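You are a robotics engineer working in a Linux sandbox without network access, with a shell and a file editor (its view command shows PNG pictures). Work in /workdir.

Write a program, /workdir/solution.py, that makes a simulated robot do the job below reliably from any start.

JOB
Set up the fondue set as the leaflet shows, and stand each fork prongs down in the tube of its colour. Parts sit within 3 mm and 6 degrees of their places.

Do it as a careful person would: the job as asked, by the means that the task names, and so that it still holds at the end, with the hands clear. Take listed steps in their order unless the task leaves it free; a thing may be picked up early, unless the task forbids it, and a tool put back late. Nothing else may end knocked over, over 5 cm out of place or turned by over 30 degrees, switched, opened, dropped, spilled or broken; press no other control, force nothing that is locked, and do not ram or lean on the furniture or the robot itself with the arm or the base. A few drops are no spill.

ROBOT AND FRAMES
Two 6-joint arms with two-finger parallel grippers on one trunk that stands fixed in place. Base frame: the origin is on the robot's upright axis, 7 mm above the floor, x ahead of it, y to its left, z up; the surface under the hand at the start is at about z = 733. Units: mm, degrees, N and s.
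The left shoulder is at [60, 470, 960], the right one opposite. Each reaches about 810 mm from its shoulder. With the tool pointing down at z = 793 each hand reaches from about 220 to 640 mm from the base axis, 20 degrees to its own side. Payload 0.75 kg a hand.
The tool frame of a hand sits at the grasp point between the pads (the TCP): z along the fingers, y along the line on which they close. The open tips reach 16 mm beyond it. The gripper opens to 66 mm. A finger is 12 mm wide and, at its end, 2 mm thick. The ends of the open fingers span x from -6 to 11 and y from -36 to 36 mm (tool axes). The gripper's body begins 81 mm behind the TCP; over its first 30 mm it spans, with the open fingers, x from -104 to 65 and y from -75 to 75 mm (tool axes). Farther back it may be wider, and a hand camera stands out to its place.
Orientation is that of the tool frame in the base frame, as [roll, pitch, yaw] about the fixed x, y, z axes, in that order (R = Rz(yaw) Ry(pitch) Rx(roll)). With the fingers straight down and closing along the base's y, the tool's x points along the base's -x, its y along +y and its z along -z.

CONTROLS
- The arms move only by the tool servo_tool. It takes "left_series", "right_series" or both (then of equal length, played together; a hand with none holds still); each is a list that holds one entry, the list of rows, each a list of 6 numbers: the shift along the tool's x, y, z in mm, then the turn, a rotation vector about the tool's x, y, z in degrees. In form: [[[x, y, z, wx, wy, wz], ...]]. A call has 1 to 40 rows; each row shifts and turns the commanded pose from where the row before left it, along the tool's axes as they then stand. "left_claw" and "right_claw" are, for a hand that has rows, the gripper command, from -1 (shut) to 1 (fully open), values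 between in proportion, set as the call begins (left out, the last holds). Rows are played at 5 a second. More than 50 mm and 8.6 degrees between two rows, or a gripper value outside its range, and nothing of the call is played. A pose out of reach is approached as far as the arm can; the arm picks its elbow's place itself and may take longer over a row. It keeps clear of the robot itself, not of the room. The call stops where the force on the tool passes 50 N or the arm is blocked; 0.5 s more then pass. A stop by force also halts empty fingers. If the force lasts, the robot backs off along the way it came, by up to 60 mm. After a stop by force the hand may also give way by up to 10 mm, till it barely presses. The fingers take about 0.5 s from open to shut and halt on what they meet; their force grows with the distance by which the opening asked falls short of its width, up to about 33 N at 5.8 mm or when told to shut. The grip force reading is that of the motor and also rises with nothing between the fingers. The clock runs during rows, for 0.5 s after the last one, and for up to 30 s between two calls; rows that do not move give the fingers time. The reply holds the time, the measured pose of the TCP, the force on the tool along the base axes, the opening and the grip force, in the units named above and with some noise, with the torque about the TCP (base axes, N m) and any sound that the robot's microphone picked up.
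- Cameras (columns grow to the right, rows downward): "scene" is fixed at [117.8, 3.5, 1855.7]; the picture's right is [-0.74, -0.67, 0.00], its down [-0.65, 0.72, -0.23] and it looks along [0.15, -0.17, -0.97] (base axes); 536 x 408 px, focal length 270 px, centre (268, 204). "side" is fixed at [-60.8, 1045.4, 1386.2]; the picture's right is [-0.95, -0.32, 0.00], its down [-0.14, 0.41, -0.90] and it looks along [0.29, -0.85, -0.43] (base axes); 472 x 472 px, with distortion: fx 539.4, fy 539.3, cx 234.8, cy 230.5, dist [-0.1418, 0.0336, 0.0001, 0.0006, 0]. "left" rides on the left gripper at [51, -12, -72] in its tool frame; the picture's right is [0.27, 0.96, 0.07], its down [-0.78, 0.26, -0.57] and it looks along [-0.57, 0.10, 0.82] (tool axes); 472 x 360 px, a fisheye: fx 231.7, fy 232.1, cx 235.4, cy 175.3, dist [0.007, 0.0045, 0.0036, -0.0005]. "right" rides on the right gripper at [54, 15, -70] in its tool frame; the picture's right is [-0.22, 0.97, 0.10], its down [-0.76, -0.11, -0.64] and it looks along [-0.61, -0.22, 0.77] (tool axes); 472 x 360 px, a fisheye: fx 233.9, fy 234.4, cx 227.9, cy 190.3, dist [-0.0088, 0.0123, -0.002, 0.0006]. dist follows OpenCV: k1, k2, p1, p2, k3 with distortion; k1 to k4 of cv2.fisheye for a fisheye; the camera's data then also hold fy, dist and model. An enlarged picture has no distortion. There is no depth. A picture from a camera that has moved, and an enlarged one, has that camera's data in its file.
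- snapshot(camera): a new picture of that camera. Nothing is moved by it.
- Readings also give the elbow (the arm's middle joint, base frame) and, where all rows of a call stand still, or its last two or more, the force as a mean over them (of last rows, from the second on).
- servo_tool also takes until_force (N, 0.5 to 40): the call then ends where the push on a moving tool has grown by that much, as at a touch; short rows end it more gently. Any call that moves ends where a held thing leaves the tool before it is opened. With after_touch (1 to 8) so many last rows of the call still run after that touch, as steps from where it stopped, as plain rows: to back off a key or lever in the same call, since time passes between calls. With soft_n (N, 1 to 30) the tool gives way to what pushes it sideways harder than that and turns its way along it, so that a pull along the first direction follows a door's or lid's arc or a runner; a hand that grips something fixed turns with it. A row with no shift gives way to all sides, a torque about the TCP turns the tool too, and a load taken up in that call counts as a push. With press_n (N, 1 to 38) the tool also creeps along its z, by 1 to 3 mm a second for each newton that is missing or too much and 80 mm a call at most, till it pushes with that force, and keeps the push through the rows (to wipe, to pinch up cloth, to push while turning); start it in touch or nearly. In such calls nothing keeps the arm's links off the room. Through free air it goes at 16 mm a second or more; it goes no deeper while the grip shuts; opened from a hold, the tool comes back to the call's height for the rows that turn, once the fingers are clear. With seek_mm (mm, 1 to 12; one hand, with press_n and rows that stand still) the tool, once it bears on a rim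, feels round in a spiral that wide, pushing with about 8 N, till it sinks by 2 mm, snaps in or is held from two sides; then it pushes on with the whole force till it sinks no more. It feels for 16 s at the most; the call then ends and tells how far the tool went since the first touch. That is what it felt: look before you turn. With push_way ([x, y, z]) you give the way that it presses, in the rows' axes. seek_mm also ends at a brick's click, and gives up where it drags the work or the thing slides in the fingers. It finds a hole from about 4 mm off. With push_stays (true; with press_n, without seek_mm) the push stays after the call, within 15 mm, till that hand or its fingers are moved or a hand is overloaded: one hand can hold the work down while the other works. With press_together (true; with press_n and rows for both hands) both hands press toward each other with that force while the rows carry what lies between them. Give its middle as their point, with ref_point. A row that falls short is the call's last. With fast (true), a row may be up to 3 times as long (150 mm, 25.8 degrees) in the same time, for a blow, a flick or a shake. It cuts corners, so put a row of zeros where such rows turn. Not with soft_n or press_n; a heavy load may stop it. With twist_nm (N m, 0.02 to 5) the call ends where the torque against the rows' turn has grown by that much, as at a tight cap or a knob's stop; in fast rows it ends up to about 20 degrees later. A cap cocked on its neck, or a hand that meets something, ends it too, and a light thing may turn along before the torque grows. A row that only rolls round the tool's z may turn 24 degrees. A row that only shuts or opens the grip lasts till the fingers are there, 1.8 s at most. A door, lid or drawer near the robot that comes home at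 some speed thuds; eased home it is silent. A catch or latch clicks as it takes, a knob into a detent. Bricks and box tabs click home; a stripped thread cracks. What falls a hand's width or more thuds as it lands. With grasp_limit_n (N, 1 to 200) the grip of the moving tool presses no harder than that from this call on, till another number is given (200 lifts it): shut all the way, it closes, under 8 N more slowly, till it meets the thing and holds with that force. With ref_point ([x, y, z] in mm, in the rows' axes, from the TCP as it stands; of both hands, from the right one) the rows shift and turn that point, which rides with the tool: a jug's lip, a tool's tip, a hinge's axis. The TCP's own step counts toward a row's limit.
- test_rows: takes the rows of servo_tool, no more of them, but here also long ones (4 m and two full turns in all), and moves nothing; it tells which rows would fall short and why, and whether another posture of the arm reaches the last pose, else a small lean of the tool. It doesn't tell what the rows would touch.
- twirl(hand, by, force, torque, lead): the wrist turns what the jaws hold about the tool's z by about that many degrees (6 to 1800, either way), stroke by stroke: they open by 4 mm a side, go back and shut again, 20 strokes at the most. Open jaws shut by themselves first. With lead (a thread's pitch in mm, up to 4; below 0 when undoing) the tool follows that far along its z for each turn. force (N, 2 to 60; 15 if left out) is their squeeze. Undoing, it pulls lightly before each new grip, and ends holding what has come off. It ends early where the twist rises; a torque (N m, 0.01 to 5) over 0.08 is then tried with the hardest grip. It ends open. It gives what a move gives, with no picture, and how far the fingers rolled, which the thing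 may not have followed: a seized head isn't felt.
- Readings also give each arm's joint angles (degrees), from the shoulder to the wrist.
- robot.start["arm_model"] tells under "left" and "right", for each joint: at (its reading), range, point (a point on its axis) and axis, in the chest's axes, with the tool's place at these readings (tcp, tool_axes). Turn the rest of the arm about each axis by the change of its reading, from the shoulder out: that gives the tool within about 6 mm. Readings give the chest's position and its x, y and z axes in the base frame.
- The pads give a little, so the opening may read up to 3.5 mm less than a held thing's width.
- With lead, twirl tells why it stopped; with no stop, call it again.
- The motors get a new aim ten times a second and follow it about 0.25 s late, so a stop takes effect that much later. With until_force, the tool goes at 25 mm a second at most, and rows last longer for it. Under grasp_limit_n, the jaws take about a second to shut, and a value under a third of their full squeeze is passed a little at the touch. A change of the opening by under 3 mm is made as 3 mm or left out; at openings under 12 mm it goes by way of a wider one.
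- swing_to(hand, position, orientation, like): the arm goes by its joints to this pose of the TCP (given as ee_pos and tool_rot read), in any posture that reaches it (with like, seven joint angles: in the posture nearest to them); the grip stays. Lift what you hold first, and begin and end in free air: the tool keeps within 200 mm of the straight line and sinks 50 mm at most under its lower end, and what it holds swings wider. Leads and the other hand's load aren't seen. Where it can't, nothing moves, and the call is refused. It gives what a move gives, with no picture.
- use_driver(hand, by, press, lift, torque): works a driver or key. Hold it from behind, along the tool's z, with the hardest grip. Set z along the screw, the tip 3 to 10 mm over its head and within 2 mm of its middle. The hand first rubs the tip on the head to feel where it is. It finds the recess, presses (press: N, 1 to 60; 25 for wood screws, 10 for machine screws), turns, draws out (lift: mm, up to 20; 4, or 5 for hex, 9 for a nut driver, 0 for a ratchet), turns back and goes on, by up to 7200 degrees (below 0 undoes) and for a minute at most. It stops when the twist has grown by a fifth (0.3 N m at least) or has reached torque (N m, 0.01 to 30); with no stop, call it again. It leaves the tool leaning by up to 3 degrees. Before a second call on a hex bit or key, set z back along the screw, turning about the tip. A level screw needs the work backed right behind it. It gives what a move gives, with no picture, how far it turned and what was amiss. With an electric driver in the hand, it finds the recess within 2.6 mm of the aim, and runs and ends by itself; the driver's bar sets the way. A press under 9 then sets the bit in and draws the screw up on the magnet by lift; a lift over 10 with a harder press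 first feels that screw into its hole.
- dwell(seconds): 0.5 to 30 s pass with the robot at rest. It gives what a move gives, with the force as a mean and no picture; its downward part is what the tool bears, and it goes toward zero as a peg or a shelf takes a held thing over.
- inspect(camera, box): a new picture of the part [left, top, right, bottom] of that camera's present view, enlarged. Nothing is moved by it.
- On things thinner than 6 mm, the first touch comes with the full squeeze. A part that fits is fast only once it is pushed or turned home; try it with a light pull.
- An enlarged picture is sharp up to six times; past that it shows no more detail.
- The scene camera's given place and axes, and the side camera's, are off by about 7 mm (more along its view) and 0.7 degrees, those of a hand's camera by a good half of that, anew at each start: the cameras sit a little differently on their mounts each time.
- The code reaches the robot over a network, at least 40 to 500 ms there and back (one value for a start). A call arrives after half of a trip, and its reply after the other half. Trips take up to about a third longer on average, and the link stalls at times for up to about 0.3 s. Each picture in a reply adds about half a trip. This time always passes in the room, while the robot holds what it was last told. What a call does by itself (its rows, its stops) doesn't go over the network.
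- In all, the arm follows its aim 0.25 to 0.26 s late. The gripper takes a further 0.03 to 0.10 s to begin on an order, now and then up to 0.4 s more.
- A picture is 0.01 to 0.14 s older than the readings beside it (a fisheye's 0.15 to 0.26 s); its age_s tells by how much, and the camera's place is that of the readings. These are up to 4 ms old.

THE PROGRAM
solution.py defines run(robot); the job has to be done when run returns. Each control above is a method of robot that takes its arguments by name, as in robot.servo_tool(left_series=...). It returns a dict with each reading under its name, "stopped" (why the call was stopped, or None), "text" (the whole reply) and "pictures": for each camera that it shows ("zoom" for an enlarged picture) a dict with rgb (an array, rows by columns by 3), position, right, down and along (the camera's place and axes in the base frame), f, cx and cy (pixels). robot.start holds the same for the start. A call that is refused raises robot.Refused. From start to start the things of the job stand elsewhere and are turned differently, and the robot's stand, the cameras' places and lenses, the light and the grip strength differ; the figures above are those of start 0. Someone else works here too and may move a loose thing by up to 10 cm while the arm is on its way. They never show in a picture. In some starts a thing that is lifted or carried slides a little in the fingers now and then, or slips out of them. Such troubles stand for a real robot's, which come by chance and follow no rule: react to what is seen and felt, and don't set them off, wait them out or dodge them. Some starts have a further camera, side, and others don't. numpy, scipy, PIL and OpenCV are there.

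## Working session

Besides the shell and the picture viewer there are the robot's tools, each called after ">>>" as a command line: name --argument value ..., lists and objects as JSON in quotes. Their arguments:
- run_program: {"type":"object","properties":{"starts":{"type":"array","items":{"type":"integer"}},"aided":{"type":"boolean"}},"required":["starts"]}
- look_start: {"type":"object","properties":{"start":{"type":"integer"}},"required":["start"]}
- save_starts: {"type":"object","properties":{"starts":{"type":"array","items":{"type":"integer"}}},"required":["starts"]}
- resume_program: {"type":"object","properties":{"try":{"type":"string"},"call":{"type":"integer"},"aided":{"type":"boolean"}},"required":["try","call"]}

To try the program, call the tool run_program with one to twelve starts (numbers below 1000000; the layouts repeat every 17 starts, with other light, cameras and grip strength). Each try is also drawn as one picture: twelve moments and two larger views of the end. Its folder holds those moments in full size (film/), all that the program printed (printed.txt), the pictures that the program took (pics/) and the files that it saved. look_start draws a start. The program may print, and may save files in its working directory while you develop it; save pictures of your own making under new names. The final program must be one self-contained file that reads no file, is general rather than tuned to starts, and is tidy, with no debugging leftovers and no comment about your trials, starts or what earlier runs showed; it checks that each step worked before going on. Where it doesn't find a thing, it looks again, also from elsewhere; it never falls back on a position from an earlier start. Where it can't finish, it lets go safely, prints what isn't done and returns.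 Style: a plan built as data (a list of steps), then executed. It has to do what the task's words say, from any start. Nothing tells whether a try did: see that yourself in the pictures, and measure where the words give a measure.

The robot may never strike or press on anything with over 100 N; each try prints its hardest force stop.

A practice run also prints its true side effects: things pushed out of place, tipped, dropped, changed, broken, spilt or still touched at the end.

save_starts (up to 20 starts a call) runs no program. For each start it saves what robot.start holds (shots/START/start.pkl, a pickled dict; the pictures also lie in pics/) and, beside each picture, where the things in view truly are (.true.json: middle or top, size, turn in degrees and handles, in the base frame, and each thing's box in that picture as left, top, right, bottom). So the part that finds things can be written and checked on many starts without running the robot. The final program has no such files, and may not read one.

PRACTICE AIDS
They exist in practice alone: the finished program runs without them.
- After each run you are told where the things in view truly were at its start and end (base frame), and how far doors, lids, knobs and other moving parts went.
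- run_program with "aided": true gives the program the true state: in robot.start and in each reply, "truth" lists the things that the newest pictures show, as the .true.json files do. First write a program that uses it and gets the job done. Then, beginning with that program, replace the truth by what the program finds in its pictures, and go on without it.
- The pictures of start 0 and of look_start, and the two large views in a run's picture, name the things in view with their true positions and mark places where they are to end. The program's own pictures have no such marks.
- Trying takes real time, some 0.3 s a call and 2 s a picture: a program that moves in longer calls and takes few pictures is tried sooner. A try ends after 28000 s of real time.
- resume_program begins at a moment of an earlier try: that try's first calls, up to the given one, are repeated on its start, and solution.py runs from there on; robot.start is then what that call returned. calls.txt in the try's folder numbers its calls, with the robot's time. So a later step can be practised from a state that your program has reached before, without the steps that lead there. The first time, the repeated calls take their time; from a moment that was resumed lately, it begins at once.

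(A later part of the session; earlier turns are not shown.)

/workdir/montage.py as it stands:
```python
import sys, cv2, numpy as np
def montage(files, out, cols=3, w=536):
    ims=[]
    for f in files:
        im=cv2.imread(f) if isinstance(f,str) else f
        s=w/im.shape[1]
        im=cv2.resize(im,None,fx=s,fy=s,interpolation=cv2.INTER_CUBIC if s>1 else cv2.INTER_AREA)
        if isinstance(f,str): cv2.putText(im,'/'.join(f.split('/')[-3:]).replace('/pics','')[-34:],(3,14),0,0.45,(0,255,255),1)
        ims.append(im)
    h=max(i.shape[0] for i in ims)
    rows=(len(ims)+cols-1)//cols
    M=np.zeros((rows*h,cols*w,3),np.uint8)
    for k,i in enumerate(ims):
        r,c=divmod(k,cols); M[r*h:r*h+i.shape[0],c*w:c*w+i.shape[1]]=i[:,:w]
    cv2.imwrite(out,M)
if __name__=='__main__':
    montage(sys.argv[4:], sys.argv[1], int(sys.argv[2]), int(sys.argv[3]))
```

```bash
cd /workdir && python montage.py /tmp/m.png 3 520 runs/053_start75/o{157,158,159,163,167,170}.jpg && cat src/d_view.py src/h_world.py
```

```text
# ---------------------------------------------------------------------------
# Pictures: projecting edges into them and measuring where the edges lie
# ---------------------------------------------------------------------------

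def camera_pose(picture):
    axes = np.c_[picture["right"], picture["down"], picture["along"]]
    u, _, v = np.linalg.svd(axes)
    return pose(picture["position"], u @ v)


class Image:
    """A picture without distortion; its axes may be turned against those of its camera."""

    def __init__(self, picture, turned=np.eye(4)):
        self.rgb = np.ascontiguousarray(picture["rgb"])
        self.f = float(picture["f"])
        self.centre = np.array([picture["cx"], picture["cy"]], float) - 0.5
        self.turned = turned
        self.size = np.array(self.rgb.shape[1::-1])
        self.tones = np.log(self.rgb.astype(np.float32) + 30)
        self.blurred = {}

    def smooth(self, sigma):
        if sigma not in self.blurred:
            self.blurred[sigma] = cv2.GaussianBlur(self.tones, (0, 0), sigma)
        return self.blurred[sigma]

    def maps(self):
        return edge_maps(self.smooth(0.8), 1)

    def pixels(self, points):
        return points[..., :2] / np.maximum(points[..., 2:], 1e-3) * self.f + self.centre

    def contains(self, pixels, border=2):
        return ((pixels >= border) & (pixels <= self.size - 1 - border)).all(-1)

    def colours(self, points):
        pixels = self.pixels(points)
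        x, y = np.round(pixels[self.contains(pixels)]).astype(int).T
        return self.tones[y, x]

    def normals(self, points, tangents):
        """Unit normals of the projected edges, and the pixels that a millimetre of edge covers."""
        along = (tangents[:, :2] - points[:, :2] / points[:, 2:] * tangents[:, 2:]) / points[:, 2:] * self.f
        length = np.linalg.norm(along, axis=1)
        return np.c_[-along[:, 1], along[:, 0]] / np.maximum(length, 1e-9)[:, None], length

    def edges_across(self, pixels, normals, reach, blur, keep=4):
        """The offsets along each normal at which edges lie, and their strengths from 0 to 1."""
        stride = max(0.5, 0.6 * blur)
        offsets = np.arange(-math.ceil(reach / stride) - 2, math.ceil(reach / stride) + 3) * stride
        tangents = np.c_[normals[:, 1], -normals[:, 0]]
        line = pixels[:, None] + offsets[None, :, None] * normals[:, None]
        side = 1.2 * blur * tangents[:, None]
        strips = [cv2.remap(self.smooth(blur), (line + k * side).astype(np.float32), None, cv2.INTER_CUBIC,
                            borderMode=cv2.BORDER_REPLICATE) for k in (-1, 0, 1)]
        across = np.linalg.norm(np.gradient(sum(strips) / 3, stride, axis=1), axis=2)
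        along = np.linalg.norm(strips[2] - strips[0], axis=2) / (2.4 * blur)
        before, here, after = across[:, :-2], across[:, 1:-1], across[:, 2:]
        contrast = (np.maximum(here - 1.5 * along[:, 1:-1], 0) * math.hypot(blur, 0.8)) ** 2
        strength = contrast / (contrast + 0.05 ** 2) * (0.7 + 0.3 * contrast / (contrast + 0.2 ** 2))
        strength *= (here > before) & (here >= after) & self.contains(line[:, 1:-1], 1)
        peak = offsets[1:-1] + stride * 0.5 * (before - after) / np.minimum(before - 2 * here + after, -1e-9)
        best = np.argsort(-strength * np.exp(-0.5 * (offsets[1:-1] / reach) ** 2), axis=1)[:, :keep]
        strength = np.take_along_axis(strength, best, 1)
        return np.where(strength > 0, np.take_along_axis(peak, best, 1), 0), strength


DIRECTIONS = 12     # of edges
SEEN = 0.38         # the share of its edges by which a thing counts as seen


def edge_maps(tones, slack):
    """For each edge direction, how well each pixel serves as such an edge, at half the picture's size."""
    gx, gy = cv2.Scharr(tones, -1, 1, 0, scale=1 / 32), cv2.Scharr(tones, -1, 0, 1, scale=1 / 32)
    xx, yy, xy = (sum(cv2.split(product)) for product in (gx * gx, gy * gy, gx * gy))
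    power = np.hypot(xx - yy, 2 * xy)
    angle = 0.5 * np.arctan2(2 * xy, xx - yy)
    ridge = power / (cv2.dilate(power, np.ones((3, 3))) + 1e-9)
    strength = 255 * power / (power + 0.04 ** 2) * ridge
    kernel = cv2.getStructuringElement(cv2.MORPH_ELLIPSE, (2 * slack + 1,) * 2)
    maps = []
    for k in range(DIRECTIONS):
        fit = np.cos(angle - np.float32(k * np.pi / DIRECTIONS)) ** 2
        fit *= fit * fit
        single = cv2.dilate((strength * fit * fit).astype(np.uint8), kernel)
        maps.append(cv2.GaussianBlur(single, (0, 0), 1.2)[::2, ::2].astype(np.uint16))
    return maps


def match_edges(maps, pixels, normals, low, size):
    """The mean edge response of at most 250 points, shifted from low on in steps of two pixels."""
    total = np.zeros(size[::-1], np.uint16)
    bins = np.round(np.arctan2(normals[:, 1], normals[:, 0]) / np.pi * DIRECTIONS).astype(int) % DIRECTIONS
    height, width = maps[0].shape
    for (x, y), k in zip(np.round((pixels + low) / 2).astype(int).tolist(), bins.tolist()):
        x0, y0, x1, y1 = max(x, 0), max(y, 0), min(x + size[0], width), min(y + size[1], height)
        if x0 < x1 and y0 < y1:
            total[y0 - y:y1 - y, x0 - x:x1 - x] += maps[k][y0:y1, x0:x1]
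    return total.astype(np.float32) / (255 * max(len(pixels), 1))


def peaks(response, count, radius):
    """The highest cells of a map that lie this far apart, each with its value."""
    found = []
    for _ in range(count):
        row, column = map(int, np.unravel_index(response.argmax(), response.shape))
        found.append(((row, column), float(response[row, column])))
        cv2.circle(response, (column, row), radius, -1.0, -1)
    return found


def some(count, most):
    return np.unique(np.linspace(0, count - 1, min(count, most)).astype(int))


@dataclass
class Fit:
    """A shape's pose in the axes of a picture, and what the edges tell about a step from there."""
    at: np.ndarray
    score: float = 0.0
    length: float = 0.0
    information: np.ndarray = None
    pull: np.ndarray = None

    @property
    def good(self):
        return self.score > SEEN

    @property
    def hidden(self):
        """Whether too little of the shape would show to tell anything."""
        return self.length < 40


class Sighting:
    """One shape in one picture, behind the shapes that may hide it (each with its pose and a margin)."""

    def __init__(self, image, shape, screens=()):
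        self.image, self.shape, self.screens = image, shape, screens

    def scale(self, at):
        """Pixels per millimetre."""
        return self.image.f / max(apply(at, self.shape.middle)[2], 60.0)

    def in_view(self, at, points):
        """The indices of those points of the shape that lie in the picture and behind nothing else."""
        seen = apply(at, points)
        keep = np.flatnonzero((seen[:, 2] > 15) & self.image.contains(self.image.pixels(seen)))
        for shape, place, margin in self.screens:
            back = inverse(place)
            keep = keep[~shape.hides(apply(back, seen[keep]), back[:3, 3], margin)]
        return keep

    def edges(self, at, pitch=4.0):
        """The visible edge points, their tangents, edge numbers, and the share of pitch that each covers."""
        eye, spacing = inverse(at)[:3, 3], pitch / self.scale(at)
        points, tangents, numbers = self.shape.outline(eye, spacing)
        keep = self.in_view(at, points)
        keep = keep[~self.shape.hides(points[keep], eye)]
        stretch = self.image.normals(apply(at, points[keep]), tangents[keep] @ at[:3, :3].T)[1]
        return points[keep], tangents[keep], numbers[keep], np.minimum(1, stretch * spacing / pitch)

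    def slopes(self, at, points, tangents):
        """The edge points' pixels and normals, and how a step of the shape moves them along the normals."""
        seen = apply(at, points)
        normals = self.image.normals(seen, tangents @ at[:3, :3].T)[0]
        slope = np.c_[normals, -(normals * seen[:, :2]).sum(1) / seen[:, 2]] * self.image.f / seen[:, 2:] @ at[:3, :3]
        return self.image.pixels(seen), normals, np.c_[slope, np.radians(np.cross(points, slope))]

    def fit(self, expected, covariance, tries=5):
        """The best fit among the poses that the covariance allows."""
        points, tangents, _, cover = self.edges(expected, 8.0)
        if cover.sum() < 5:
            return Fit(expected)
        slopes = self.slopes(expected, points, tangents)[2]
        doubt = float(np.sqrt(np.percentile(((slopes @ covariance) * slopes).sum(1), 98)))
        if doubt < 2.5:
            return self.settle(expected, expected, covariance, doubt + 0.7)
        starts = self.guesses(expected, covariance, points[cover > 0.4], tangents[cover > 0.4],
                              tries if doubt < 25 else 2 * tries)
        fits = [self.settle(start, expected, covariance, 3.5) for start in starts]
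        surprise = [self.surprise(fit, expected, covariance) for fit in fits]
        return max(zip(fits, surprise), key=lambda pair: pair[0].score - 0.003 * pair[1])[0]

    @staticmethod
    def surprise(fit, expected, covariance):
        off = unstep(inverse(expected) @ fit.at)
        return float(off @ np.linalg.solve(covariance + 0.1 ** 2 * np.eye(6), off))

    def guesses(self, expected, covariance, points, tangents, keep):
        """Poses drawn from the covariance, each slid over the picture to where its edges match best."""
        if len(points) < 5:
            return [expected]
        chosen = some(len(points), 160)
        points, tangents, image = points[chosen], tangents[chosen], self.image
        middle = points[np.argmin(np.linalg.norm(points - points.mean(0), axis=1))]
        seen = apply(expected, middle)
        across = np.c_[np.eye(2), -seen[:2] / seen[2]] * image.f / seen[2] @ expected[:3, :3]
        moves = np.c_[across, np.radians(np.cross(middle, across))]
        spot = moves @ covariance @ moves.T + 2.0 * np.eye(2)
        gain = covariance @ moves.T @ np.linalg.inv(spot)
        values, vectors = np.linalg.eigh(covariance - gain @ moves @ covariance)
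        root = vectors * np.sqrt(np.maximum(values, 0))
        bend = np.sqrt(np.percentile(((self.slopes(expected, points, tangents)[2] @ root) ** 2).sum(1), 90))
        draws = np.random.default_rng(0).normal(size=(int(np.clip(2 * bend ** 2, 1, 150)), 6))
        draws[0] = 0
        reach = 2 * np.ceil(np.clip(1.7 * np.sqrt(np.diag(spot)), 2, 90)).astype(int)
        shifts = np.stack(np.meshgrid(*(np.arange(-r, r + 1, 2) for r in reach)), -1)
        penalty = 0.004 * ((shifts @ np.linalg.inv(spot)) * shifts).sum(-1)
        found = []
        for draw in draws:
            at = expected @ step(root @ draw)
            pixels, normals, _ = self.slopes(at, points, tangents)
            response = match_edges(image.maps, pixels, normals, -reach, tuple(reach + 1)) - penalty
            for peak, value in peaks(response, 4, 3):
                found.append((value - 0.002 * draw @ draw, at, image.pixels(apply(at, middle)) + shifts[peak]))
        starts, traces = [], []
        for _, at, aim in sorted(found, key=lambda entry: -entry[0])[:4 * keep]:
            for _ in range(3):
                at = at @ step(gain @ (aim - image.pixels(apply(at, middle))))
            pixels, normals, _ = self.slopes(at, points, tangents)
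            if all(np.percentile(np.abs(((pixels - other) * normals).sum(1)), 80) > 2.5 for other in traces):
                starts.append(at)
                traces.append(pixels)
        return starts[:keep]

    def settle(self, at, expected, covariance, slack):
        """Draws the shape onto the edges near it, with a tolerance in pixels that shrinks by rounds."""
        finest = max(0.9, 0.25 * self.scale(at))
        rounds = [s for s in slack * 0.65 ** np.arange(6) if s > 1.1 * finest] + [finest] * 2
        for sigma in rounds:
            points, tangents, numbers, cover = self.edges(at)
            if cover.sum() < 8:
                return Fit(at)
            pixels, normals, slopes = self.slopes(at, points, tangents)
            offsets, strength = self.image.edges_across(pixels, normals, 2.5 * sigma + 1, 0.8)
            back, move = unstep(inverse(at) @ expected), np.zeros(6)
            for _ in range(4):
                near = strength * np.exp(-0.5 * ((offsets - (slopes @ move)[:, None]) / sigma) ** 2)
                shares = near / (near.sum(1, keepdims=True) + 0.15) * cover[:, None]
                # The points of one edge share its errors, so a long edge counts for less than their sum.
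                crowd = np.bincount(numbers, shares.sum(1))[numbers]
                weights = shares / ((0.6 * sigma) ** 2 + crowd * (0.25 * finest) ** 2)[:, None]
                information = slopes.T @ (slopes * weights.sum(1)[:, None])
                pull = slopes.T @ (weights * offsets).sum(1)
                move = back + covariance @ np.linalg.solve(np.eye(6) + information @ covariance,
                                                           pull - information @ back)
            at = at @ step(move)
        score = float(near.max(1) @ cover / cover.sum()) / self.shape.clarity
        return Fit(at, score, 4.0 * cover.sum() / self.scale(at), information, pull - information @ move)


# ---------------------------------------------------------------------------
# The world: all things, and looking at them
# ---------------------------------------------------------------------------

@dataclass
class Shot:
    """A picture, the frame of its camera, and the arm that carries the camera."""
    image: Image
    camera: Frame
    arm: Arm = None

    @property
    def back(self):
        """The base frame in the picture's axes."""
        return inverse(self.camera.pose @ self.image.turned)


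def upright_at(place, point):
    """Level axes at a point of a thing that has this pose, in the thing's own frame."""
    return inverse(place) @ shift(*apply(place, point))


class World:
    def __init__(self, robot):
        self.robot, self.belief = robot, Belief()
        self.table = Frame(self.belief, None, shift(z=733), loose((0, 0, 8, 0.03, 0.03, 0)))
        self.overview = robot.start["pictures"]["scene"]
        self.overhead = Frame(self.belief, None, camera_pose(self.overview), loose((7, 7, 12, 0.7, 0.7, 0.7)))
        self.arms = [Arm(robot, self.belief, side) for side in ("right", "left")]
        self.things = [Thing(self.belief, kind) for kind in (SLAB, LEAFLET, POT, RING, REST, BLOCK, COVER, CUP, TIN)]
        (self.slab, self.leaflet, self.pot, self.ring, self.rest, self.block,
         self.cover, self.cup, self.tin) = self.things
        self.forks = [Thing(self.belief, FORK, colour) for colour in COLOURS]
        self.legs = [Thing(self.belief, LEG) for _ in SOCKETS]
        self.things += self.forks + self.legs

    def others(self, thing=None):
        return [other for other in self.things if other.located and other is not thing]

    def other_arm(self, arm):
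        return next(other for other in self.arms if other is not arm)

    def screens(self, shot, thing):
        """All that may hide a thing in a picture."""
        back = shot.back
        screens = [(other.shape, back @ other.pose, 0.8) for other in self.others(thing)]
        for arm in self.arms:
            if arm is shot.arm:
                screens.append((whole_fingers(round(arm.opening)), back @ arm.hand.pose, 0.5))
            elif not arm.parked:
                screens += [(shape, back @ place, 2.0) for shape, place in arm.body()]
        return screens

    def absorb(self, shot, thing, fit):
        self.belief.absorb(thing, shot.camera, shot.image.turned @ fit.at, fit.information, fit.pull)

    @staticmethod
    def miscoloured(shot, fork, fit, screens):
        """Whether the place of a fork's cap is in view and lacks its colour."""
        tones = shot.image.colours(apply(fit.at, CAP[Sighting(shot.image, fork.shape, screens).in_view(fit.at, CAP)]))
        return len(tones) > len(CAP) / 2 and likeness(tones, 0, fork.colour).max() < 0.2

    def measure(self, shot, thing, jolt=None, news=True, margin=0.04):
        """Fits a thing to a picture; a jolt is how it may have been shifted, which has to fit better by a margin.
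        A good fit is taken in if it shows such a shift, or if the view is a new one."""
        screens, expected = self.screens(shot, thing), shot.back @ thing.pose
        covariance = self.belief.doubt(thing, shot.camera)

        def best_fit(doubt):
            best = max((Sighting(shot.image, shape, screens).fit(expected, doubt)
                        for shape in (thing.shape, *thing.kind.variants)), key=lambda fit: fit.score)
            return replace(best, score=0.0) if thing.colour and self.miscoloured(shot, thing, best, screens) else best

        fit = best_fit(covariance)
        if jolt is not None:
            shifted = best_fit(covariance + jolt)
            margin += 25 / max(shifted.length, 1) if thing is self.slab or thing.seated else 0
            lowest = apply(inverse(shot.back @ self.table.pose) @ shifted.at, thing.kind.points)[:, 2].min()
            if (shifted.good and shifted.score > fit.score + margin and lowest > -5
                    and shifted.length > max(0.6 * fit.length, 25)):
                thing.loosen(jolt)
                fit, news, covariance = shifted, True, covariance + jolt
        if fit.good and thing.kind.has_handle:
            # A round body fits however it is turned, so its handle is sought to both sides.
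            sighting, twist = Sighting(shot.image, thing.shape, screens), loose((0, 0, 0, 0, 0, 8))
            turned = max((sighting.settle(fit.at @ turn(2, angle), expected, covariance + twist, 2.5)
                          for angle in (-12, -8, -4, 4, 8, 12)), key=lambda fit: fit.score)
            if (turned.score - fit.score) * fit.length > 15 and turned.length > fit.length - 15:
                thing.loosen(twist)
                fit, news = turned, True
        if fit.good and news:
            self.absorb(shot, thing, fit)
        return fit

    def settle(self):
        """Lets the arms come to rest, since a picture is older than the readings beside it."""
        if not all(arm.settled for arm in self.arms):
            reply = self.robot.dwell(seconds=0.5)
            for arm in self.arms:
                arm.note(reply)
                arm.settled = True

    def shots(self, arm, points, most=2, widest=220):
        """Enlarged pictures from a hand's camera that cover the points."""
        self.settle()
        size, pixels = np.array(arm.lens["rgb"].shape[1::-1]), arm.fisheye(points)
        pixels = pixels[((pixels > 0) & (pixels < size)).all(1) & (np.linalg.norm(pixels - size / 2, axis=1) < 215)]
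        groups = [pixels] if len(pixels) else []
        while 0 < len(groups) < most and np.ptp(groups[0], axis=0).max() > widest:
            along = groups[0][:, np.ptp(groups[0], axis=0).argmax()]
            first = along < (along.min() + along.max()) / 2
            groups = sorted([groups[0][first], groups[0][~first], *groups[1:]], key=lambda g: -np.ptp(g, axis=0).max())
        found = []
        for group in groups:
            half = np.clip(np.ptp(group, axis=0).max() / 2 + 12, 50, widest / 2 + 20)
            middle = np.clip((group.min(0) + group.max(0)) / 2, half, size - half)
            found.append(self.enlarge(arm, [*(middle - half), *(middle + half)]))
        return found

    def zoom(self, arm, box):
        picture = self.robot.inspect(camera=arm.side, box=[float(side) for side in box])["pictures"]["zoom"]
        arm.note_tool(camera_pose(picture) @ inverse(arm.camera.nominal))
        return picture

    def enlarge(self, arm, box):
        return Shot(Image(self.zoom(arm, box)), arm.camera, arm)

    def look(self, arm, points, things, most=2):
        """Measures things (each with its jolt) round the points; returns the most telling fit of each."""
        shots = self.shots(arm, points, most)
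        return {thing: max([self.measure(shot, thing, jolt) for shot in shots] or [Fit(HERE)],
                           key=lambda fit: (fit.good, fit.length)) for thing, jolt in things}

    def top_shot(self):
        """The table from the overhead camera."""
        height = self.table.pose[2, 3]
        whole = self.robot.snapshot(camera="scene")["pictures"]["scene"]
        tiles = [self.robot.inspect(camera="scene", box=box)["pictures"]["zoom"] for box in tile_boxes(whole, height)]
        return Shot(join_tiles(whole, tiles, self.overhead.pose, height), self.overhead)

    def top_shot_by(self, arm):
        """The table as far as a hand's camera sees it."""
        self.settle()
        size = np.array(arm.lens["rgb"].shape[1::-1])
        corners = [size * (x, y) for x in (0.08, 0.44) for y in (0.03, 0.49)]
        tiles = [self.zoom(arm, [*corner, *(corner + 0.48 * size)]) for corner in corners]
        return Shot(join_tiles(tiles[0], tiles[1:], arm.camera.pose, self.table.pose[2, 3]), arm.camera, arm)

    def still_there(self, thing):
        fit = self.measure(self.top_shot(), thing, news=False)
        return fit.good or fit.hidden

    def survey(self):
        """Checks from above that the things are where they are believed to be, and searches for the others."""
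        shot = self.top_shot()
        for thing in self.others():
            fit = self.measure(shot, thing, news=False)
            if thing.parent is self.table or thing.parent is self.slab and fit.length > 600:
                fit = self.measure(shot, thing, self.nudge(thing), False, 0.2 if thing.seated else 0.06)
            gone = thing.parent is self.table and not (fit.good or fit.hidden)
            if gone or thing.misses_at(thing.pose) > 1:
                thing.parent = None
        self.search(shot, self.things)
        return shot

    def search(self, shot, things):
        lost = [thing for thing in things if thing.parent is None]
        search = TopSearch(shot.image) if lost else None
        for thing in lost:
            if thing.kind is LEG and self.block.located and not thing.missed:
                thing.put(self.block, BLOCK_HOLES[self.legs.index(thing)], loose((0.4, 0.4, 0.3, 1, 1, 0)))
            else:
                self.find(shot, search, thing)

    def nudge(self, thing, distance=5.0, angle=5.0):
        """The covariance of a push along the table."""
        lying = tilt_of(thing.pose) > 45
        return loose((distance, distance, 0, 0, 0, angle if thing.kind.period or lying else 0),
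                     upright_at(thing.pose, thing.shape.middle * lying))

    def grey(self, shot):
        """The tone of the slab's top."""
        spots = [[x, y, 15] for x in range(30, 90, 10) for y in range(-80, 81, 10)]
        tones = shot.image.colours(apply(shot.back @ self.slab.pose, spots)) if self.slab.located else []
        return np.median(tones, 0) if len(tones) else np.zeros(3)

    def weights(self, shot, search, thing):
        """How likely it is, from what else lies there and from the colour, that the anchor is over each cell."""
        cells = search.cells.reshape(-1, 3)
        weights = np.ones(len(cells))
        if thing is self.rest:
            weights *= np.linalg.norm(cells - self.ring.local[:3, 3], axis=1) < 30 if self.ring.located else 0
        else:
            eye = inverse(shot.back)[:3, 3]
            for other in self.others(thing):
                back = inverse(other.pose)
                covered = other.shape.hides(apply(back @ self.table.pose, cells), apply(back, eye), 0.0)
                weights[covered] *= 0.6 if other in (self.slab, self.rest) else 0.2
        if thing is self.leaflet and self.slab.located:
            weights *= cells[:, 0] > self.slab.local[0, 3] - 50
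        if thing.colour:
            pixels = shot.image.pixels(apply(shot.back @ self.table.pose, search.cells + [0, 0, 12]))
            tones = cv2.remap(shot.image.smooth(1.5), pixels.astype(np.float32), None, cv2.INTER_LINEAR)
            weights *= likeness(tones, self.grey(shot), thing.colour).ravel()
        return weights.reshape(search.cells.shape[:2])

    def find(self, shot, search, thing):
        """Searches the table for a thing and gives it its place."""
        kind, shape, table = thing.kind, thing.shape, shot.back @ self.table.pose
        if thing is self.block:
            shape = Shape(*shape.solids, *[Round(hole, 20, 80, 6) for leg, hole in zip(self.legs, BLOCK_HOLES)
                                           if leg.parent is thing or not (leg.parent or leg.missed)])
        sighting = Sighting(shot.image, shape, self.screens(shot, thing))
        weights = self.weights(shot, search, thing)
        pitch, fits = max(2.0, 170 / (kind.shape.radius + norm(kind.anchor - kind.shape.middle))), []
        for rest in kind.rests:
            period = kind.period if tilt_of(rest) < 45 else 360
            yaws = yaw_of(thing.local) + np.arange(-period / 2, period / 2 or 1, pitch)
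            if kind is LEAFLET:
                yaws = np.arange(-135, -45, pitch)
            for place in search.candidates(table, shape, kind.anchor, rest, yaws, weights, 4):
                sigma = (25 if kind is LEAFLET else 2.5, 2.5, 8, 0.5, 0.5, pitch if period else 0)
                about = HERE if kind is LEAFLET else upright_at(place, kind.anchor)
                fits.append((sighting.fit(table @ place, loose(sigma, about)), place, period))
        for fit, place, _ in fits:
            doubts = thing.misses_at(self.table.pose @ place) + (apply(place, shape.middle)[0] < NEAR_EDGE)
            fit.score *= 0.8 ** doubts * (fit.length > 1.5 * kind.shape.radius)
        fit, place, period = max(fits, key=lambda entry: entry[0].score, default=(Fit(HERE), HERE, 0))
        if fit.good:
            lifted, sigma = self.footing(thing, place)
            thing.put(self.table, lifted, loose((40, 40, *sigma, 20 if period else 0), upright_at(place, kind.anchor)))
            self.absorb(shot, thing, fit)

    def footing(self, thing, place):
        """The pose of a thing on what lies under it, and the doubt about its height and its tilt."""
        if thing is self.leaflet:
            return place, (3, 2, 2)
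        if thing is self.ring and (not self.rest.located or gap(self.rest.local, place)[0] < 25):
            return shift(z=12) @ place, (0.3, 0.2, 0.2)
        points = apply(self.table.pose @ place, thing.kind.points)
        touched = [other for other in self.others(thing) if thing.kind.mass
                   and other.shape.distance(apply(inverse(other.pose), points)).min() < -4]
        return (shift(z=10) @ place, (8, 8, 8)) if touched else (place, (0.2, 0.15, 0.15))

    def tube_colours(self, shot):
        """The tube that belongs to each colour."""
        rim = [polar(8.2, angle, 72)[:3, 3] for angle in range(0, 360, 20)]
        tones = [shot.image.colours(apply(shot.back @ self.slab.pose @ tube, rim)) for tube in TUBES]
        shades = np.array([chroma(np.median(t, 0) - self.grey(shot)) if len(t) else np.zeros(2) for t in tones])
        order = max(itertools.permutations(range(len(TUBES))),
                    key=lambda order: (shades[list(order)] * list(COLOURS.values())).sum())
        return {colour: TUBES[k] for colour, k in zip(COLOURS, order)}
```

View /tmp/m.png

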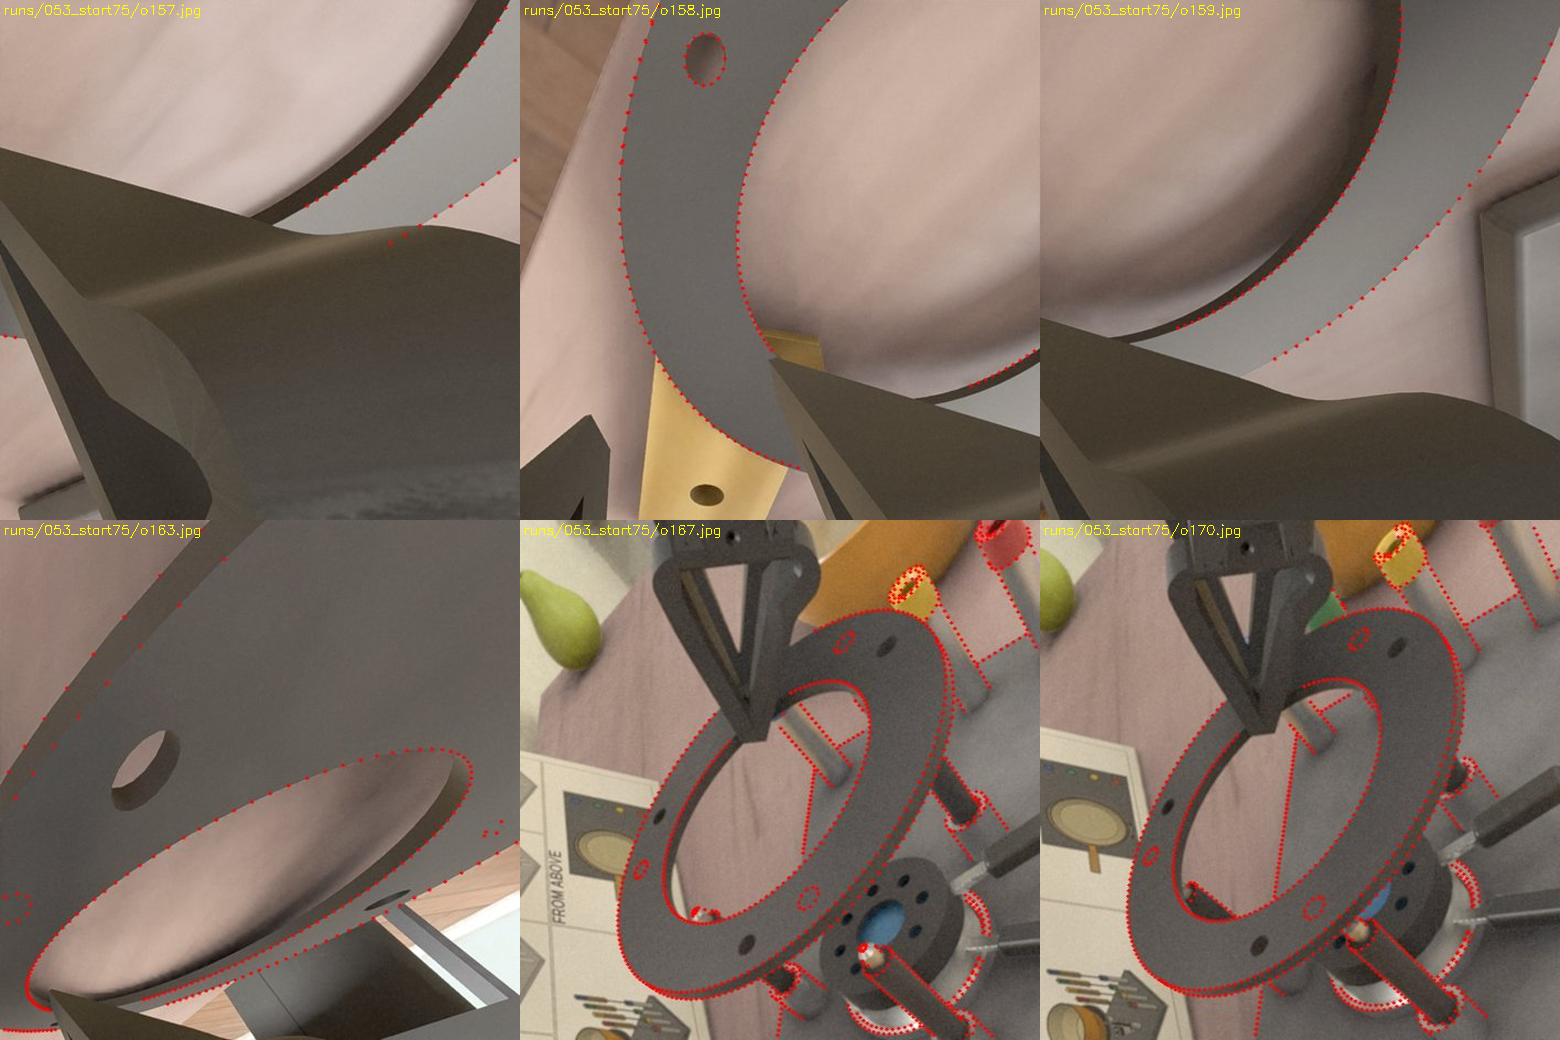

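```bash
cd /workdir && sed -n 1,78p src/c_parts.py; sed -n 100,134p src/c_parts.py; grep -n "has_handle" src/*.py; ls runs/053_start75 | grep -v "^o[0-9]" | tr '\n' ' '; ls runs/053_start75/pics 2>/dev/null | wc -l; cat devtools.py; df -h /workdir | tail -1
```

```text
# ---------------------------------------------------------------------------
# The parts of the set: their shapes, and the ways to grip them
# ---------------------------------------------------------------------------

HERE = np.eye(4)
FINGER_TIP, FINGER_MIDDLE, FINGER_HALF = 16.0, 3.0, 5.7
TIPS = np.array([FINGER_MIDDLE, 0, FINGER_TIP])
WIDEST = 66.0
RISKY = 20.0        # the cost of lifting a thing that may well slip


@dataclass
class Grasp:
    """The tool's pose in the part's frame, the width gripped, and the opening that passes over it."""
    at: np.ndarray
    width: float
    opening: float
    cost: float
    firm: bool = True


def pinches(point, closing, down, width, opening, depth, leans, cost=0.0):
    """Grasps of a point that lean from the direction down, with the finger tips so deep beyond it."""
    found = []
    for y, lean in itertools.product((unit(closing), -unit(closing)), leans):
        slant = math.radians(min(abs(lean), 35))
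        inset = (depth - FINGER_HALF * math.sin(slant)) / math.cos(slant)
        frame = pose(point, np.c_[np.cross(y, down), y, down])
        at = frame @ turn(1, lean) @ shift(-FINGER_MIDDLE, 0, inset - FINGER_TIP)
        found.append(Grasp(at, width, opening, cost + (lean / 40) ** 2))
    return found


def all_round(grasps, angles):
    return [replace(grasp, at=turn(2, angle) @ grasp.at) for angle in angles for grasp in grasps]


@dataclass
class Kind:
    name: str
    shape: Shape
    rests: tuple = (HERE,)      # the poses in which it lies on a table
    period: float = 360.0       # the turn about its z that leaves it as it was
    mass: float = 0.0
    level: bool = True          # whether it is carried without being tipped
    anchor: tuple = (0, 0, 0)   # the point by which it is searched for
    slender: bool = False       # whether it is guided by a look at its foot, and may end turned any way
    has_handle: bool = False    # whether it is round but for a handle
    thin: bool = False          # whether it is hard to grip where it lies flat
    variants: tuple = ()        # other shapes that it may show in the same pose
    grasps: list = field(default_factory=list)

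    def __post_init__(self):
        self.points = self.shape.surface(5.0)
        self.sole = 0.85 * self.points[self.points[:, 2] < 1.5]
        self.grips = np.array([grasp.at for grasp in self.grasps])
        pitch = self.period if self.period and not self.slender else 15
        self.turns = np.array([turn(2, angle) for angle in np.arange(0, 360, pitch)])


def burner_handle(z):
    return (Block((-2.8, -50.3, z - 1.5), (2.8, -34, z + 1.5), fillet=0.01),
            Block((-5.7, -88, z - 5.1), (5.7, -50.3, z + 5.1), fillet=2))


def fork_shape(angle):
    """A fork whose prongs are turned by this angle against the faces of its handle."""
    long, at = ((0, 4), (1, 5), (2, 6), (3, 7)), turn(2, angle)
    return Shape(Block((-6, -6, 180), (6, 6, 205), fillet=2), Block((-6, -6, 125), (6, 6, 180), fillet=2),
                 Round(HERE, 38, 125, 2, edges="flank bottom"),
                 Wedge((30, -4, 4, -0.9, 0.9), (40, -2, 2, -0.9, 0.9), long, at),
                 Wedge((26, -1.5, 1.5, -0.9, 0.9), (30, -1.5, 1.5, -0.9, 0.9), ((0, 1), (2, 3)), at),
                 *[Wedge((0, 3.2, 3.5, -0.9, 0.9), (30, 1.25, 4, -0.9, 0.9), (*long, (1, 2)), at @ turn(2, half))
                   for half in (0, 180)], clarity=0.82)


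    Block((-140, -90, 0), SLAB_CORNER),
    Round(SEAT, 0, 6.3, 39, bore=35, edges="bore"), Round(SEAT, 6.3, 8, 39, bore=36.5, edges="top bore"),
    *[Round(at, 0, 23.9, 10, bore=6.3, edges="bore flank") for at in SOCKETS],
    *[Round(at, 23.9, 25, 10, bore=7.5, edges="top bore") for at in SOCKETS],
    *[Round(at, 0, 58, 7.8, bore=4.8, edges="flank") for at in TUBES],
    *[Round(at, 58, 70, 9.2, bore=4.8, edges="bottom flank bore") for at in TUBES],
    *[Round(at, 70, 72, 9.2, bore=7, edges="top bore") for at in TUBES]),
    grasps=[grasp for at, angle in itertools.product(SOCKETS, range(0, 180, 20))
            for grasp in pinches(apply(at, 15 * UP), turn(2, angle)[:3, 0], -UP, 20, 32, 7, LEANS,
                                 norm(at[:2, 3]) / 20)])

CUP = Kind("burner cup", Shape(
    Round(HERE, 1, 22, 34, bore=31.1), Round(HERE, 0, 4, 33, edges=""), *burner_handle(14.4)),
    mass=0.03, has_handle=True, grasps=pinches((0, -64, 14.4), X_AXIS, -UP, 11.4, 26, 9, LEANS)
    + all_round(pinches((32, 0, 17), X_AXIS, -UP, 4, 18, 6, LEANS, 1.0), range(-30, 211, 30)))

TIN = Kind("fuel tin", Shape(Round(HERE, 0, 28, 29.25), Round(HERE, 27, 28, 27.05, edges="top")),
           period=0, mass=0.03, grasps=pinches((0, 0, 25), Y_AXIS, -UP, 59, WIDEST, 4.5, LEANS))

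COVER = Kind("burner cover", Shape(
    Round(HERE, 0, 15, 34, bore=13), *[Round(polar(22, a), 14, 15, 3.35, edges="top") for a in range(0, 360, 45)],
    *burner_handle(9.5)),
    mass=0.02, has_handle=True, grasps=pinches((0, -64, 9.5), X_AXIS, -UP, 11.4, 26, 7.5, LEANS)
    + all_round(pinches((22.8, 0, 13), X_AXIS, -UP, 22, 33, 2.5, LEANS, 2.0), range(-45, 226, 45)))

LEG = Kind("stove leg", Shape(
    Round(HERE, 0, 80, 6), Round(HERE, 80, 87, 3.4, edges="flank"), Round(HERE, 87, 89, 3.4, 1.3, edges="top flank")),
    rests=(HERE, shift(z=6) @ turn(1, 90) @ shift(z=-44)), period=0, mass=0.02, level=False,
    grasps=pinches((0, 0, 68), Y_AXIS, -UP, 12, 26, 7, (-65, -50, -40, -30, -20, 20, 30, 40, 50, 65))
    + pinches((0, 0, 66), Y_AXIS, -X_AXIS, 12, 26, 4.5, (-45, -35, 35, 45), 2.0))

RING = Kind("iron ring", Shape(
    Round(HERE, 0, 5, 78, bore=50), *[Round(polar(66, a), 4, 5, 4, edges="top") for a in (90, 210, 330)]),
    period=120, mass=0.13, thin=True, grasps=all_round(ring_pinches(), (-15, 15, 45, 75)))

src/c_parts.py:50:    has_handle: bool = False    # whether it is round but for a handle
src/c_parts.py:113:    mass=0.03, has_handle=True, grasps=pinches((0, -64, 14.4), X_AXIS, -UP, 11.4, 26, 9, LEANS)
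src/c_parts.py:122:    mass=0.02, has_handle=True, grasps=pinches((0, -64, 9.5), X_AXIS, -UP, 11.4, 26, 7.5, LEANS)
src/c_parts.py:140:    mass=0.21, has_handle=True,
src/h_world.py:85:        if fit.good and thing.kind.has_handle:
src/j_work.py:415:        shown = [(world.slab, None)] + [(part, world.nudge(part, 2, 4)) for part in parts if part.kind.has_handle]
src/k_main.py:51:                      or bool(step.riders) and not step.part.kind.has_handle)
calls.txt film film.png log.txt moves.pkl pics printed.txt s007.jpg s033.jpg s051.jpg s083.jpg s105.jpg s118.jpg s131.jpg s144.jpg s246.jpg s248.jpg s335.jpg s431.jpg s518.jpg s601.jpg s606.jpg s632.jpg s660.jpg s685.jpg s710.jpg solution.py start.pkl state1196.pkl state1490.pkl state1749.pkl state2027.pkl state2033.pkl state2069.pkl state888.pkl 1922
NAMES={'slate slab':SLAB,'burner cup':CUP,'fuel paste tin':TIN,'burner cover':COVER,'iron ring':RING,'small caquelon':POT,'long fork':FORK,'leg block':BLOCK,'leaflet':LEAFLET,'wooden rest':REST,'stove leg':LEG}
CENTRE={'slab':(0,0,43.5),'burner cup':(0,-27,11),'burner cover':(0,-27,7.5),'fuel tin':(0,0,14),'iron ring':(0,0,2.5),'caquelon':(-39.3,0,33.5),'fork':(0,0,102.5),'leg block':(0,0,12.5),'wooden rest':(0,0,6),'stove leg':(0,0,44.5),'leaflet':(0,70,131)}
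def versus(thing,truth):
    c=apply(thing.pose,CENTRE[thing.kind.name]); T=[t for t in truth if NAMES.get(t['name']) is thing.kind]
    if not T: return None
    t=min(T,key=lambda t:norm(c-t['centre'])); return np.r_[c-t['centre'],wrap(yaw_of(thing.pose)-t['yaw'],thing.kind.period or 1e-9) if tilt_of(thing.pose)<45 else 0]
def draw(out,world,shot,thing,colour=(0,0,255),k=1):
    at=shot.back@thing.pose
    for u in shot.image.pixels(apply(at,Sighting(shot.image,thing.shape,world.screens(shot,thing)).edges(at,6)[0])): cv2.circle(out,tuple(np.round((u+.5)*k*8-4).astype(int).tolist()),8,colour,-1,cv2.LINE_AA,3)
/dev/vda        252G   19G   63G  24% /
```

```bash
cd /workdir && ls -la runs/*/shots.pkl | tail -8; ls x_*.py t_*.py | tr '\n' ' '; cat x_ring.py; ls runs/053_start75/pics | sed -n 700,712p; cat src/k_main.py
```

```text
-rw-r--r-- 1 agent agent  40416630 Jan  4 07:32 runs/020_start0/shots.pkl
-rw-r--r-- 1 agent agent 119227716 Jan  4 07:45 runs/020_start1/shots.pkl
-rw-r--r-- 1 agent agent  94972215 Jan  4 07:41 runs/020_start4/shots.pkl
-rw-r--r-- 1 agent agent  57216592 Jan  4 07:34 runs/020_start7/shots.pkl
t_a.py t_ce.py t_cn.py t_col.py t_cv.py t_df.py t_div.py t_dp.py t_dr.py t_edges.py t_el.py t_fd.py t_fe.py t_fk.py t_fr.py t_g.py t_head.py t_ho.py t_hov.py t_j.py t_j2.py t_lay.py t_lift.py t_lo.py t_map.py t_mem.py t_mount.py t_mv.py t_plan.py t_pot.py t_q.py t_q2.py t_rd.py t_ring.py t_rp.py t_rq.py t_rr.py t_rs.py t_sat.py t_see.py t_sl.py t_ss.py t_st.py t_stop.py t_sv.py t_top.py t_tq.py t_v.py t_vis.py t_why.py x_8.py x_carry.py x_carry2.py x_ctl.py x_drag.py x_flat.py x_force.py x_fork.py x_keep.py x_modes.py x_mount.py x_pot.py x_probe.py x_ring.py x_ring2.py x_str.py x_sync.py x_tip.py x_views.py def set_grasps(depth,leans):
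    global FAR_LEANS
    FAR_LEANS=leans; RING.grasps=all_round(ring_pinches(depth,0.0),(-15,15,45,75)); RING.grips=np.array([g.at for g in RING.grasps])
def experiment(robot):
    k=Worker(robot); w=k.world
    for _ in range(3):
        if attempt(k,k.prepare): break
    def tr(arm):
        robot.snapshot(camera=arm.side); t=[t for t in G['truth'] if t['name']=='iron ring']
        return '%d/%d/%.1f'%(t[0]['centre'][2]-w.table.pose[2,3],t[0]['tilt'],arm.opening) if t else '?'
    def trial(depth,lean,force):
        set_grasps(depth,(-lean,lean)); m=k.planner.slide_for(k.locate([w.ring]),None)
        if not m: log('RES',depth,lean,force,'none'); return
        a=m.arm; a.grip(44,1,grasp_limit_n=force); k.seize(w.ring,m); p=a.hand.pose; out=[tr(a)]; F=G['reply'].get(a.side+'_grip_force')
        try:
            for z in (6,14,24,40): a.straight(shift(z=z)@p,4); out.append(tr(a))
            a.note(robot.dwell(seconds=30)); out.append(tr(a)); a.straight(shift(z=2)@p,6)
        except Trouble: out.append('SLIP')
        log('RES',a.side,depth,lean,force,F,*out); a.grip(44); k.back_off(a); k.look_over()
    for t in ((7.5,38,200),(11,38,200),(7.5,14,200),(7.5,38,12),(5.5,27,200),(3.9,14,14),(3.9,14,200)): attempt(k,trial,*t)
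1803_zoom.png
1804_zoom.json
1804_zoom.png
180_scene.json
180_scene.png
1812_zoom.json
1812_zoom.png
1813_zoom.json
1813_zoom.png
1814_zoom.json
1814_zoom.png
181_zoom.json
181_zoom.png


# ---------------------------------------------------------------------------
# The plan, and carrying it out
# ---------------------------------------------------------------------------

TRIES = 6


def make_plan(world, tubes):
    """The steps of the leaflet. Sockets and tubes are filled from the far side to the near one."""
    def farness(place):
        return -norm((world.slab.pose @ place)[:2, 3] - world.arms[0].shoulder[:2, 3])

    seat = SEAT @ FLOOR
    cup = Step("set the burner cup in its seat", [world.cup], seat @ turn(2, -15), 6, 1)
    tin = Step("put the fuel tin in the cup", [world.tin], seat @ shift(z=4), 18, 2, (cup,), allowed=(6, 6))
    cover = Step("put the cover on the burner", [world.cover], seat @ flat(0, 0, 22, 15), 10, 3, (cup, tin))
    legs = [Step("stand a leg in its socket", world.legs, socket @ FLOOR, 23, 4, allowed=(7, 12))
            for socket in sorted(SOCKETS, key=farness)]
    ring = Step("set the iron ring on the legs", [world.ring], seat @ shift(z=80), 9, 5, tuple(legs),
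                (cup, cover), allowed=(3, 4))
    pot = Step("set the caquelon on the ring", [world.pot], seat @ shift(z=85), 7, 6, (ring,))
    forks = [Step(f"stand the {fork.name} in its tube", [fork], tubes[fork.colour] @ FLOOR, 70, 7,
                  play=3.0, allowed=(25, 20))
             for fork in sorted(world.forks, key=lambda fork: farness(tubes[fork.colour]))]
    return [cup, tin, cover, *legs, ring, pot, *forks]


def attempt(worker, action, *arguments):
    """The result of an action, or None after a trouble, from which the worker then recovers."""
    troubles = (Trouble, worker.robot.Refused, np.linalg.LinAlgError)
    try:
        return action(*arguments)
    except troubles as trouble:
        print(f"Trouble: {trouble}.")
    for remedy in (worker.recover, worker.recover, worker.recover, worker.retreat):
        with contextlib.suppress(*troubles):
            remedy()
            break
    return None


def judge(plan):
    """A step is done if its part is in its place. One that is only just within its limits
    is done anew while tries are left and it can still be moved."""
    for step in reversed(plan):
        if step.part and step.part.seated:
            step.riders = tuple(later for later in plan if later.part and step in later.guides)
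            pinned = (any(later.part and step in later.after for later in plan)
                      or bool(step.riders) and not step.part.kind.has_handle)
            step.done = pinned or step.tries == TRIES or step.passes()
        else:
            step.part, step.riders, step.done = None, (), False


def next_step(plan):
    ready = [step for step in plan
             if not step.done and step.tries < TRIES and all(other.done for other in step.guides + step.after)]
    return min(ready, key=lambda step: (step.stage, step.tries // 2), default=None)


def run(robot):
    worker = Worker(robot)
    tubes = next(filter(None, (attempt(worker, worker.prepare) for _ in range(TRIES))), None)
    if not tubes:
        print("Not done: everything, since the slab wasn't found.")
        return
    plan = make_plan(worker.world, tubes)
    while step := next_step(plan):
        step.tries += 1
        attempt(worker, worker.install, step)
        attempt(worker, worker.look_over)
        judge(plan)
    undone = [step.text for step in plan if not step.part or step.error() > 1]
    print("Not done: " + "; ".join(undone) + "." if undone else "The fondue set is set up.")
```

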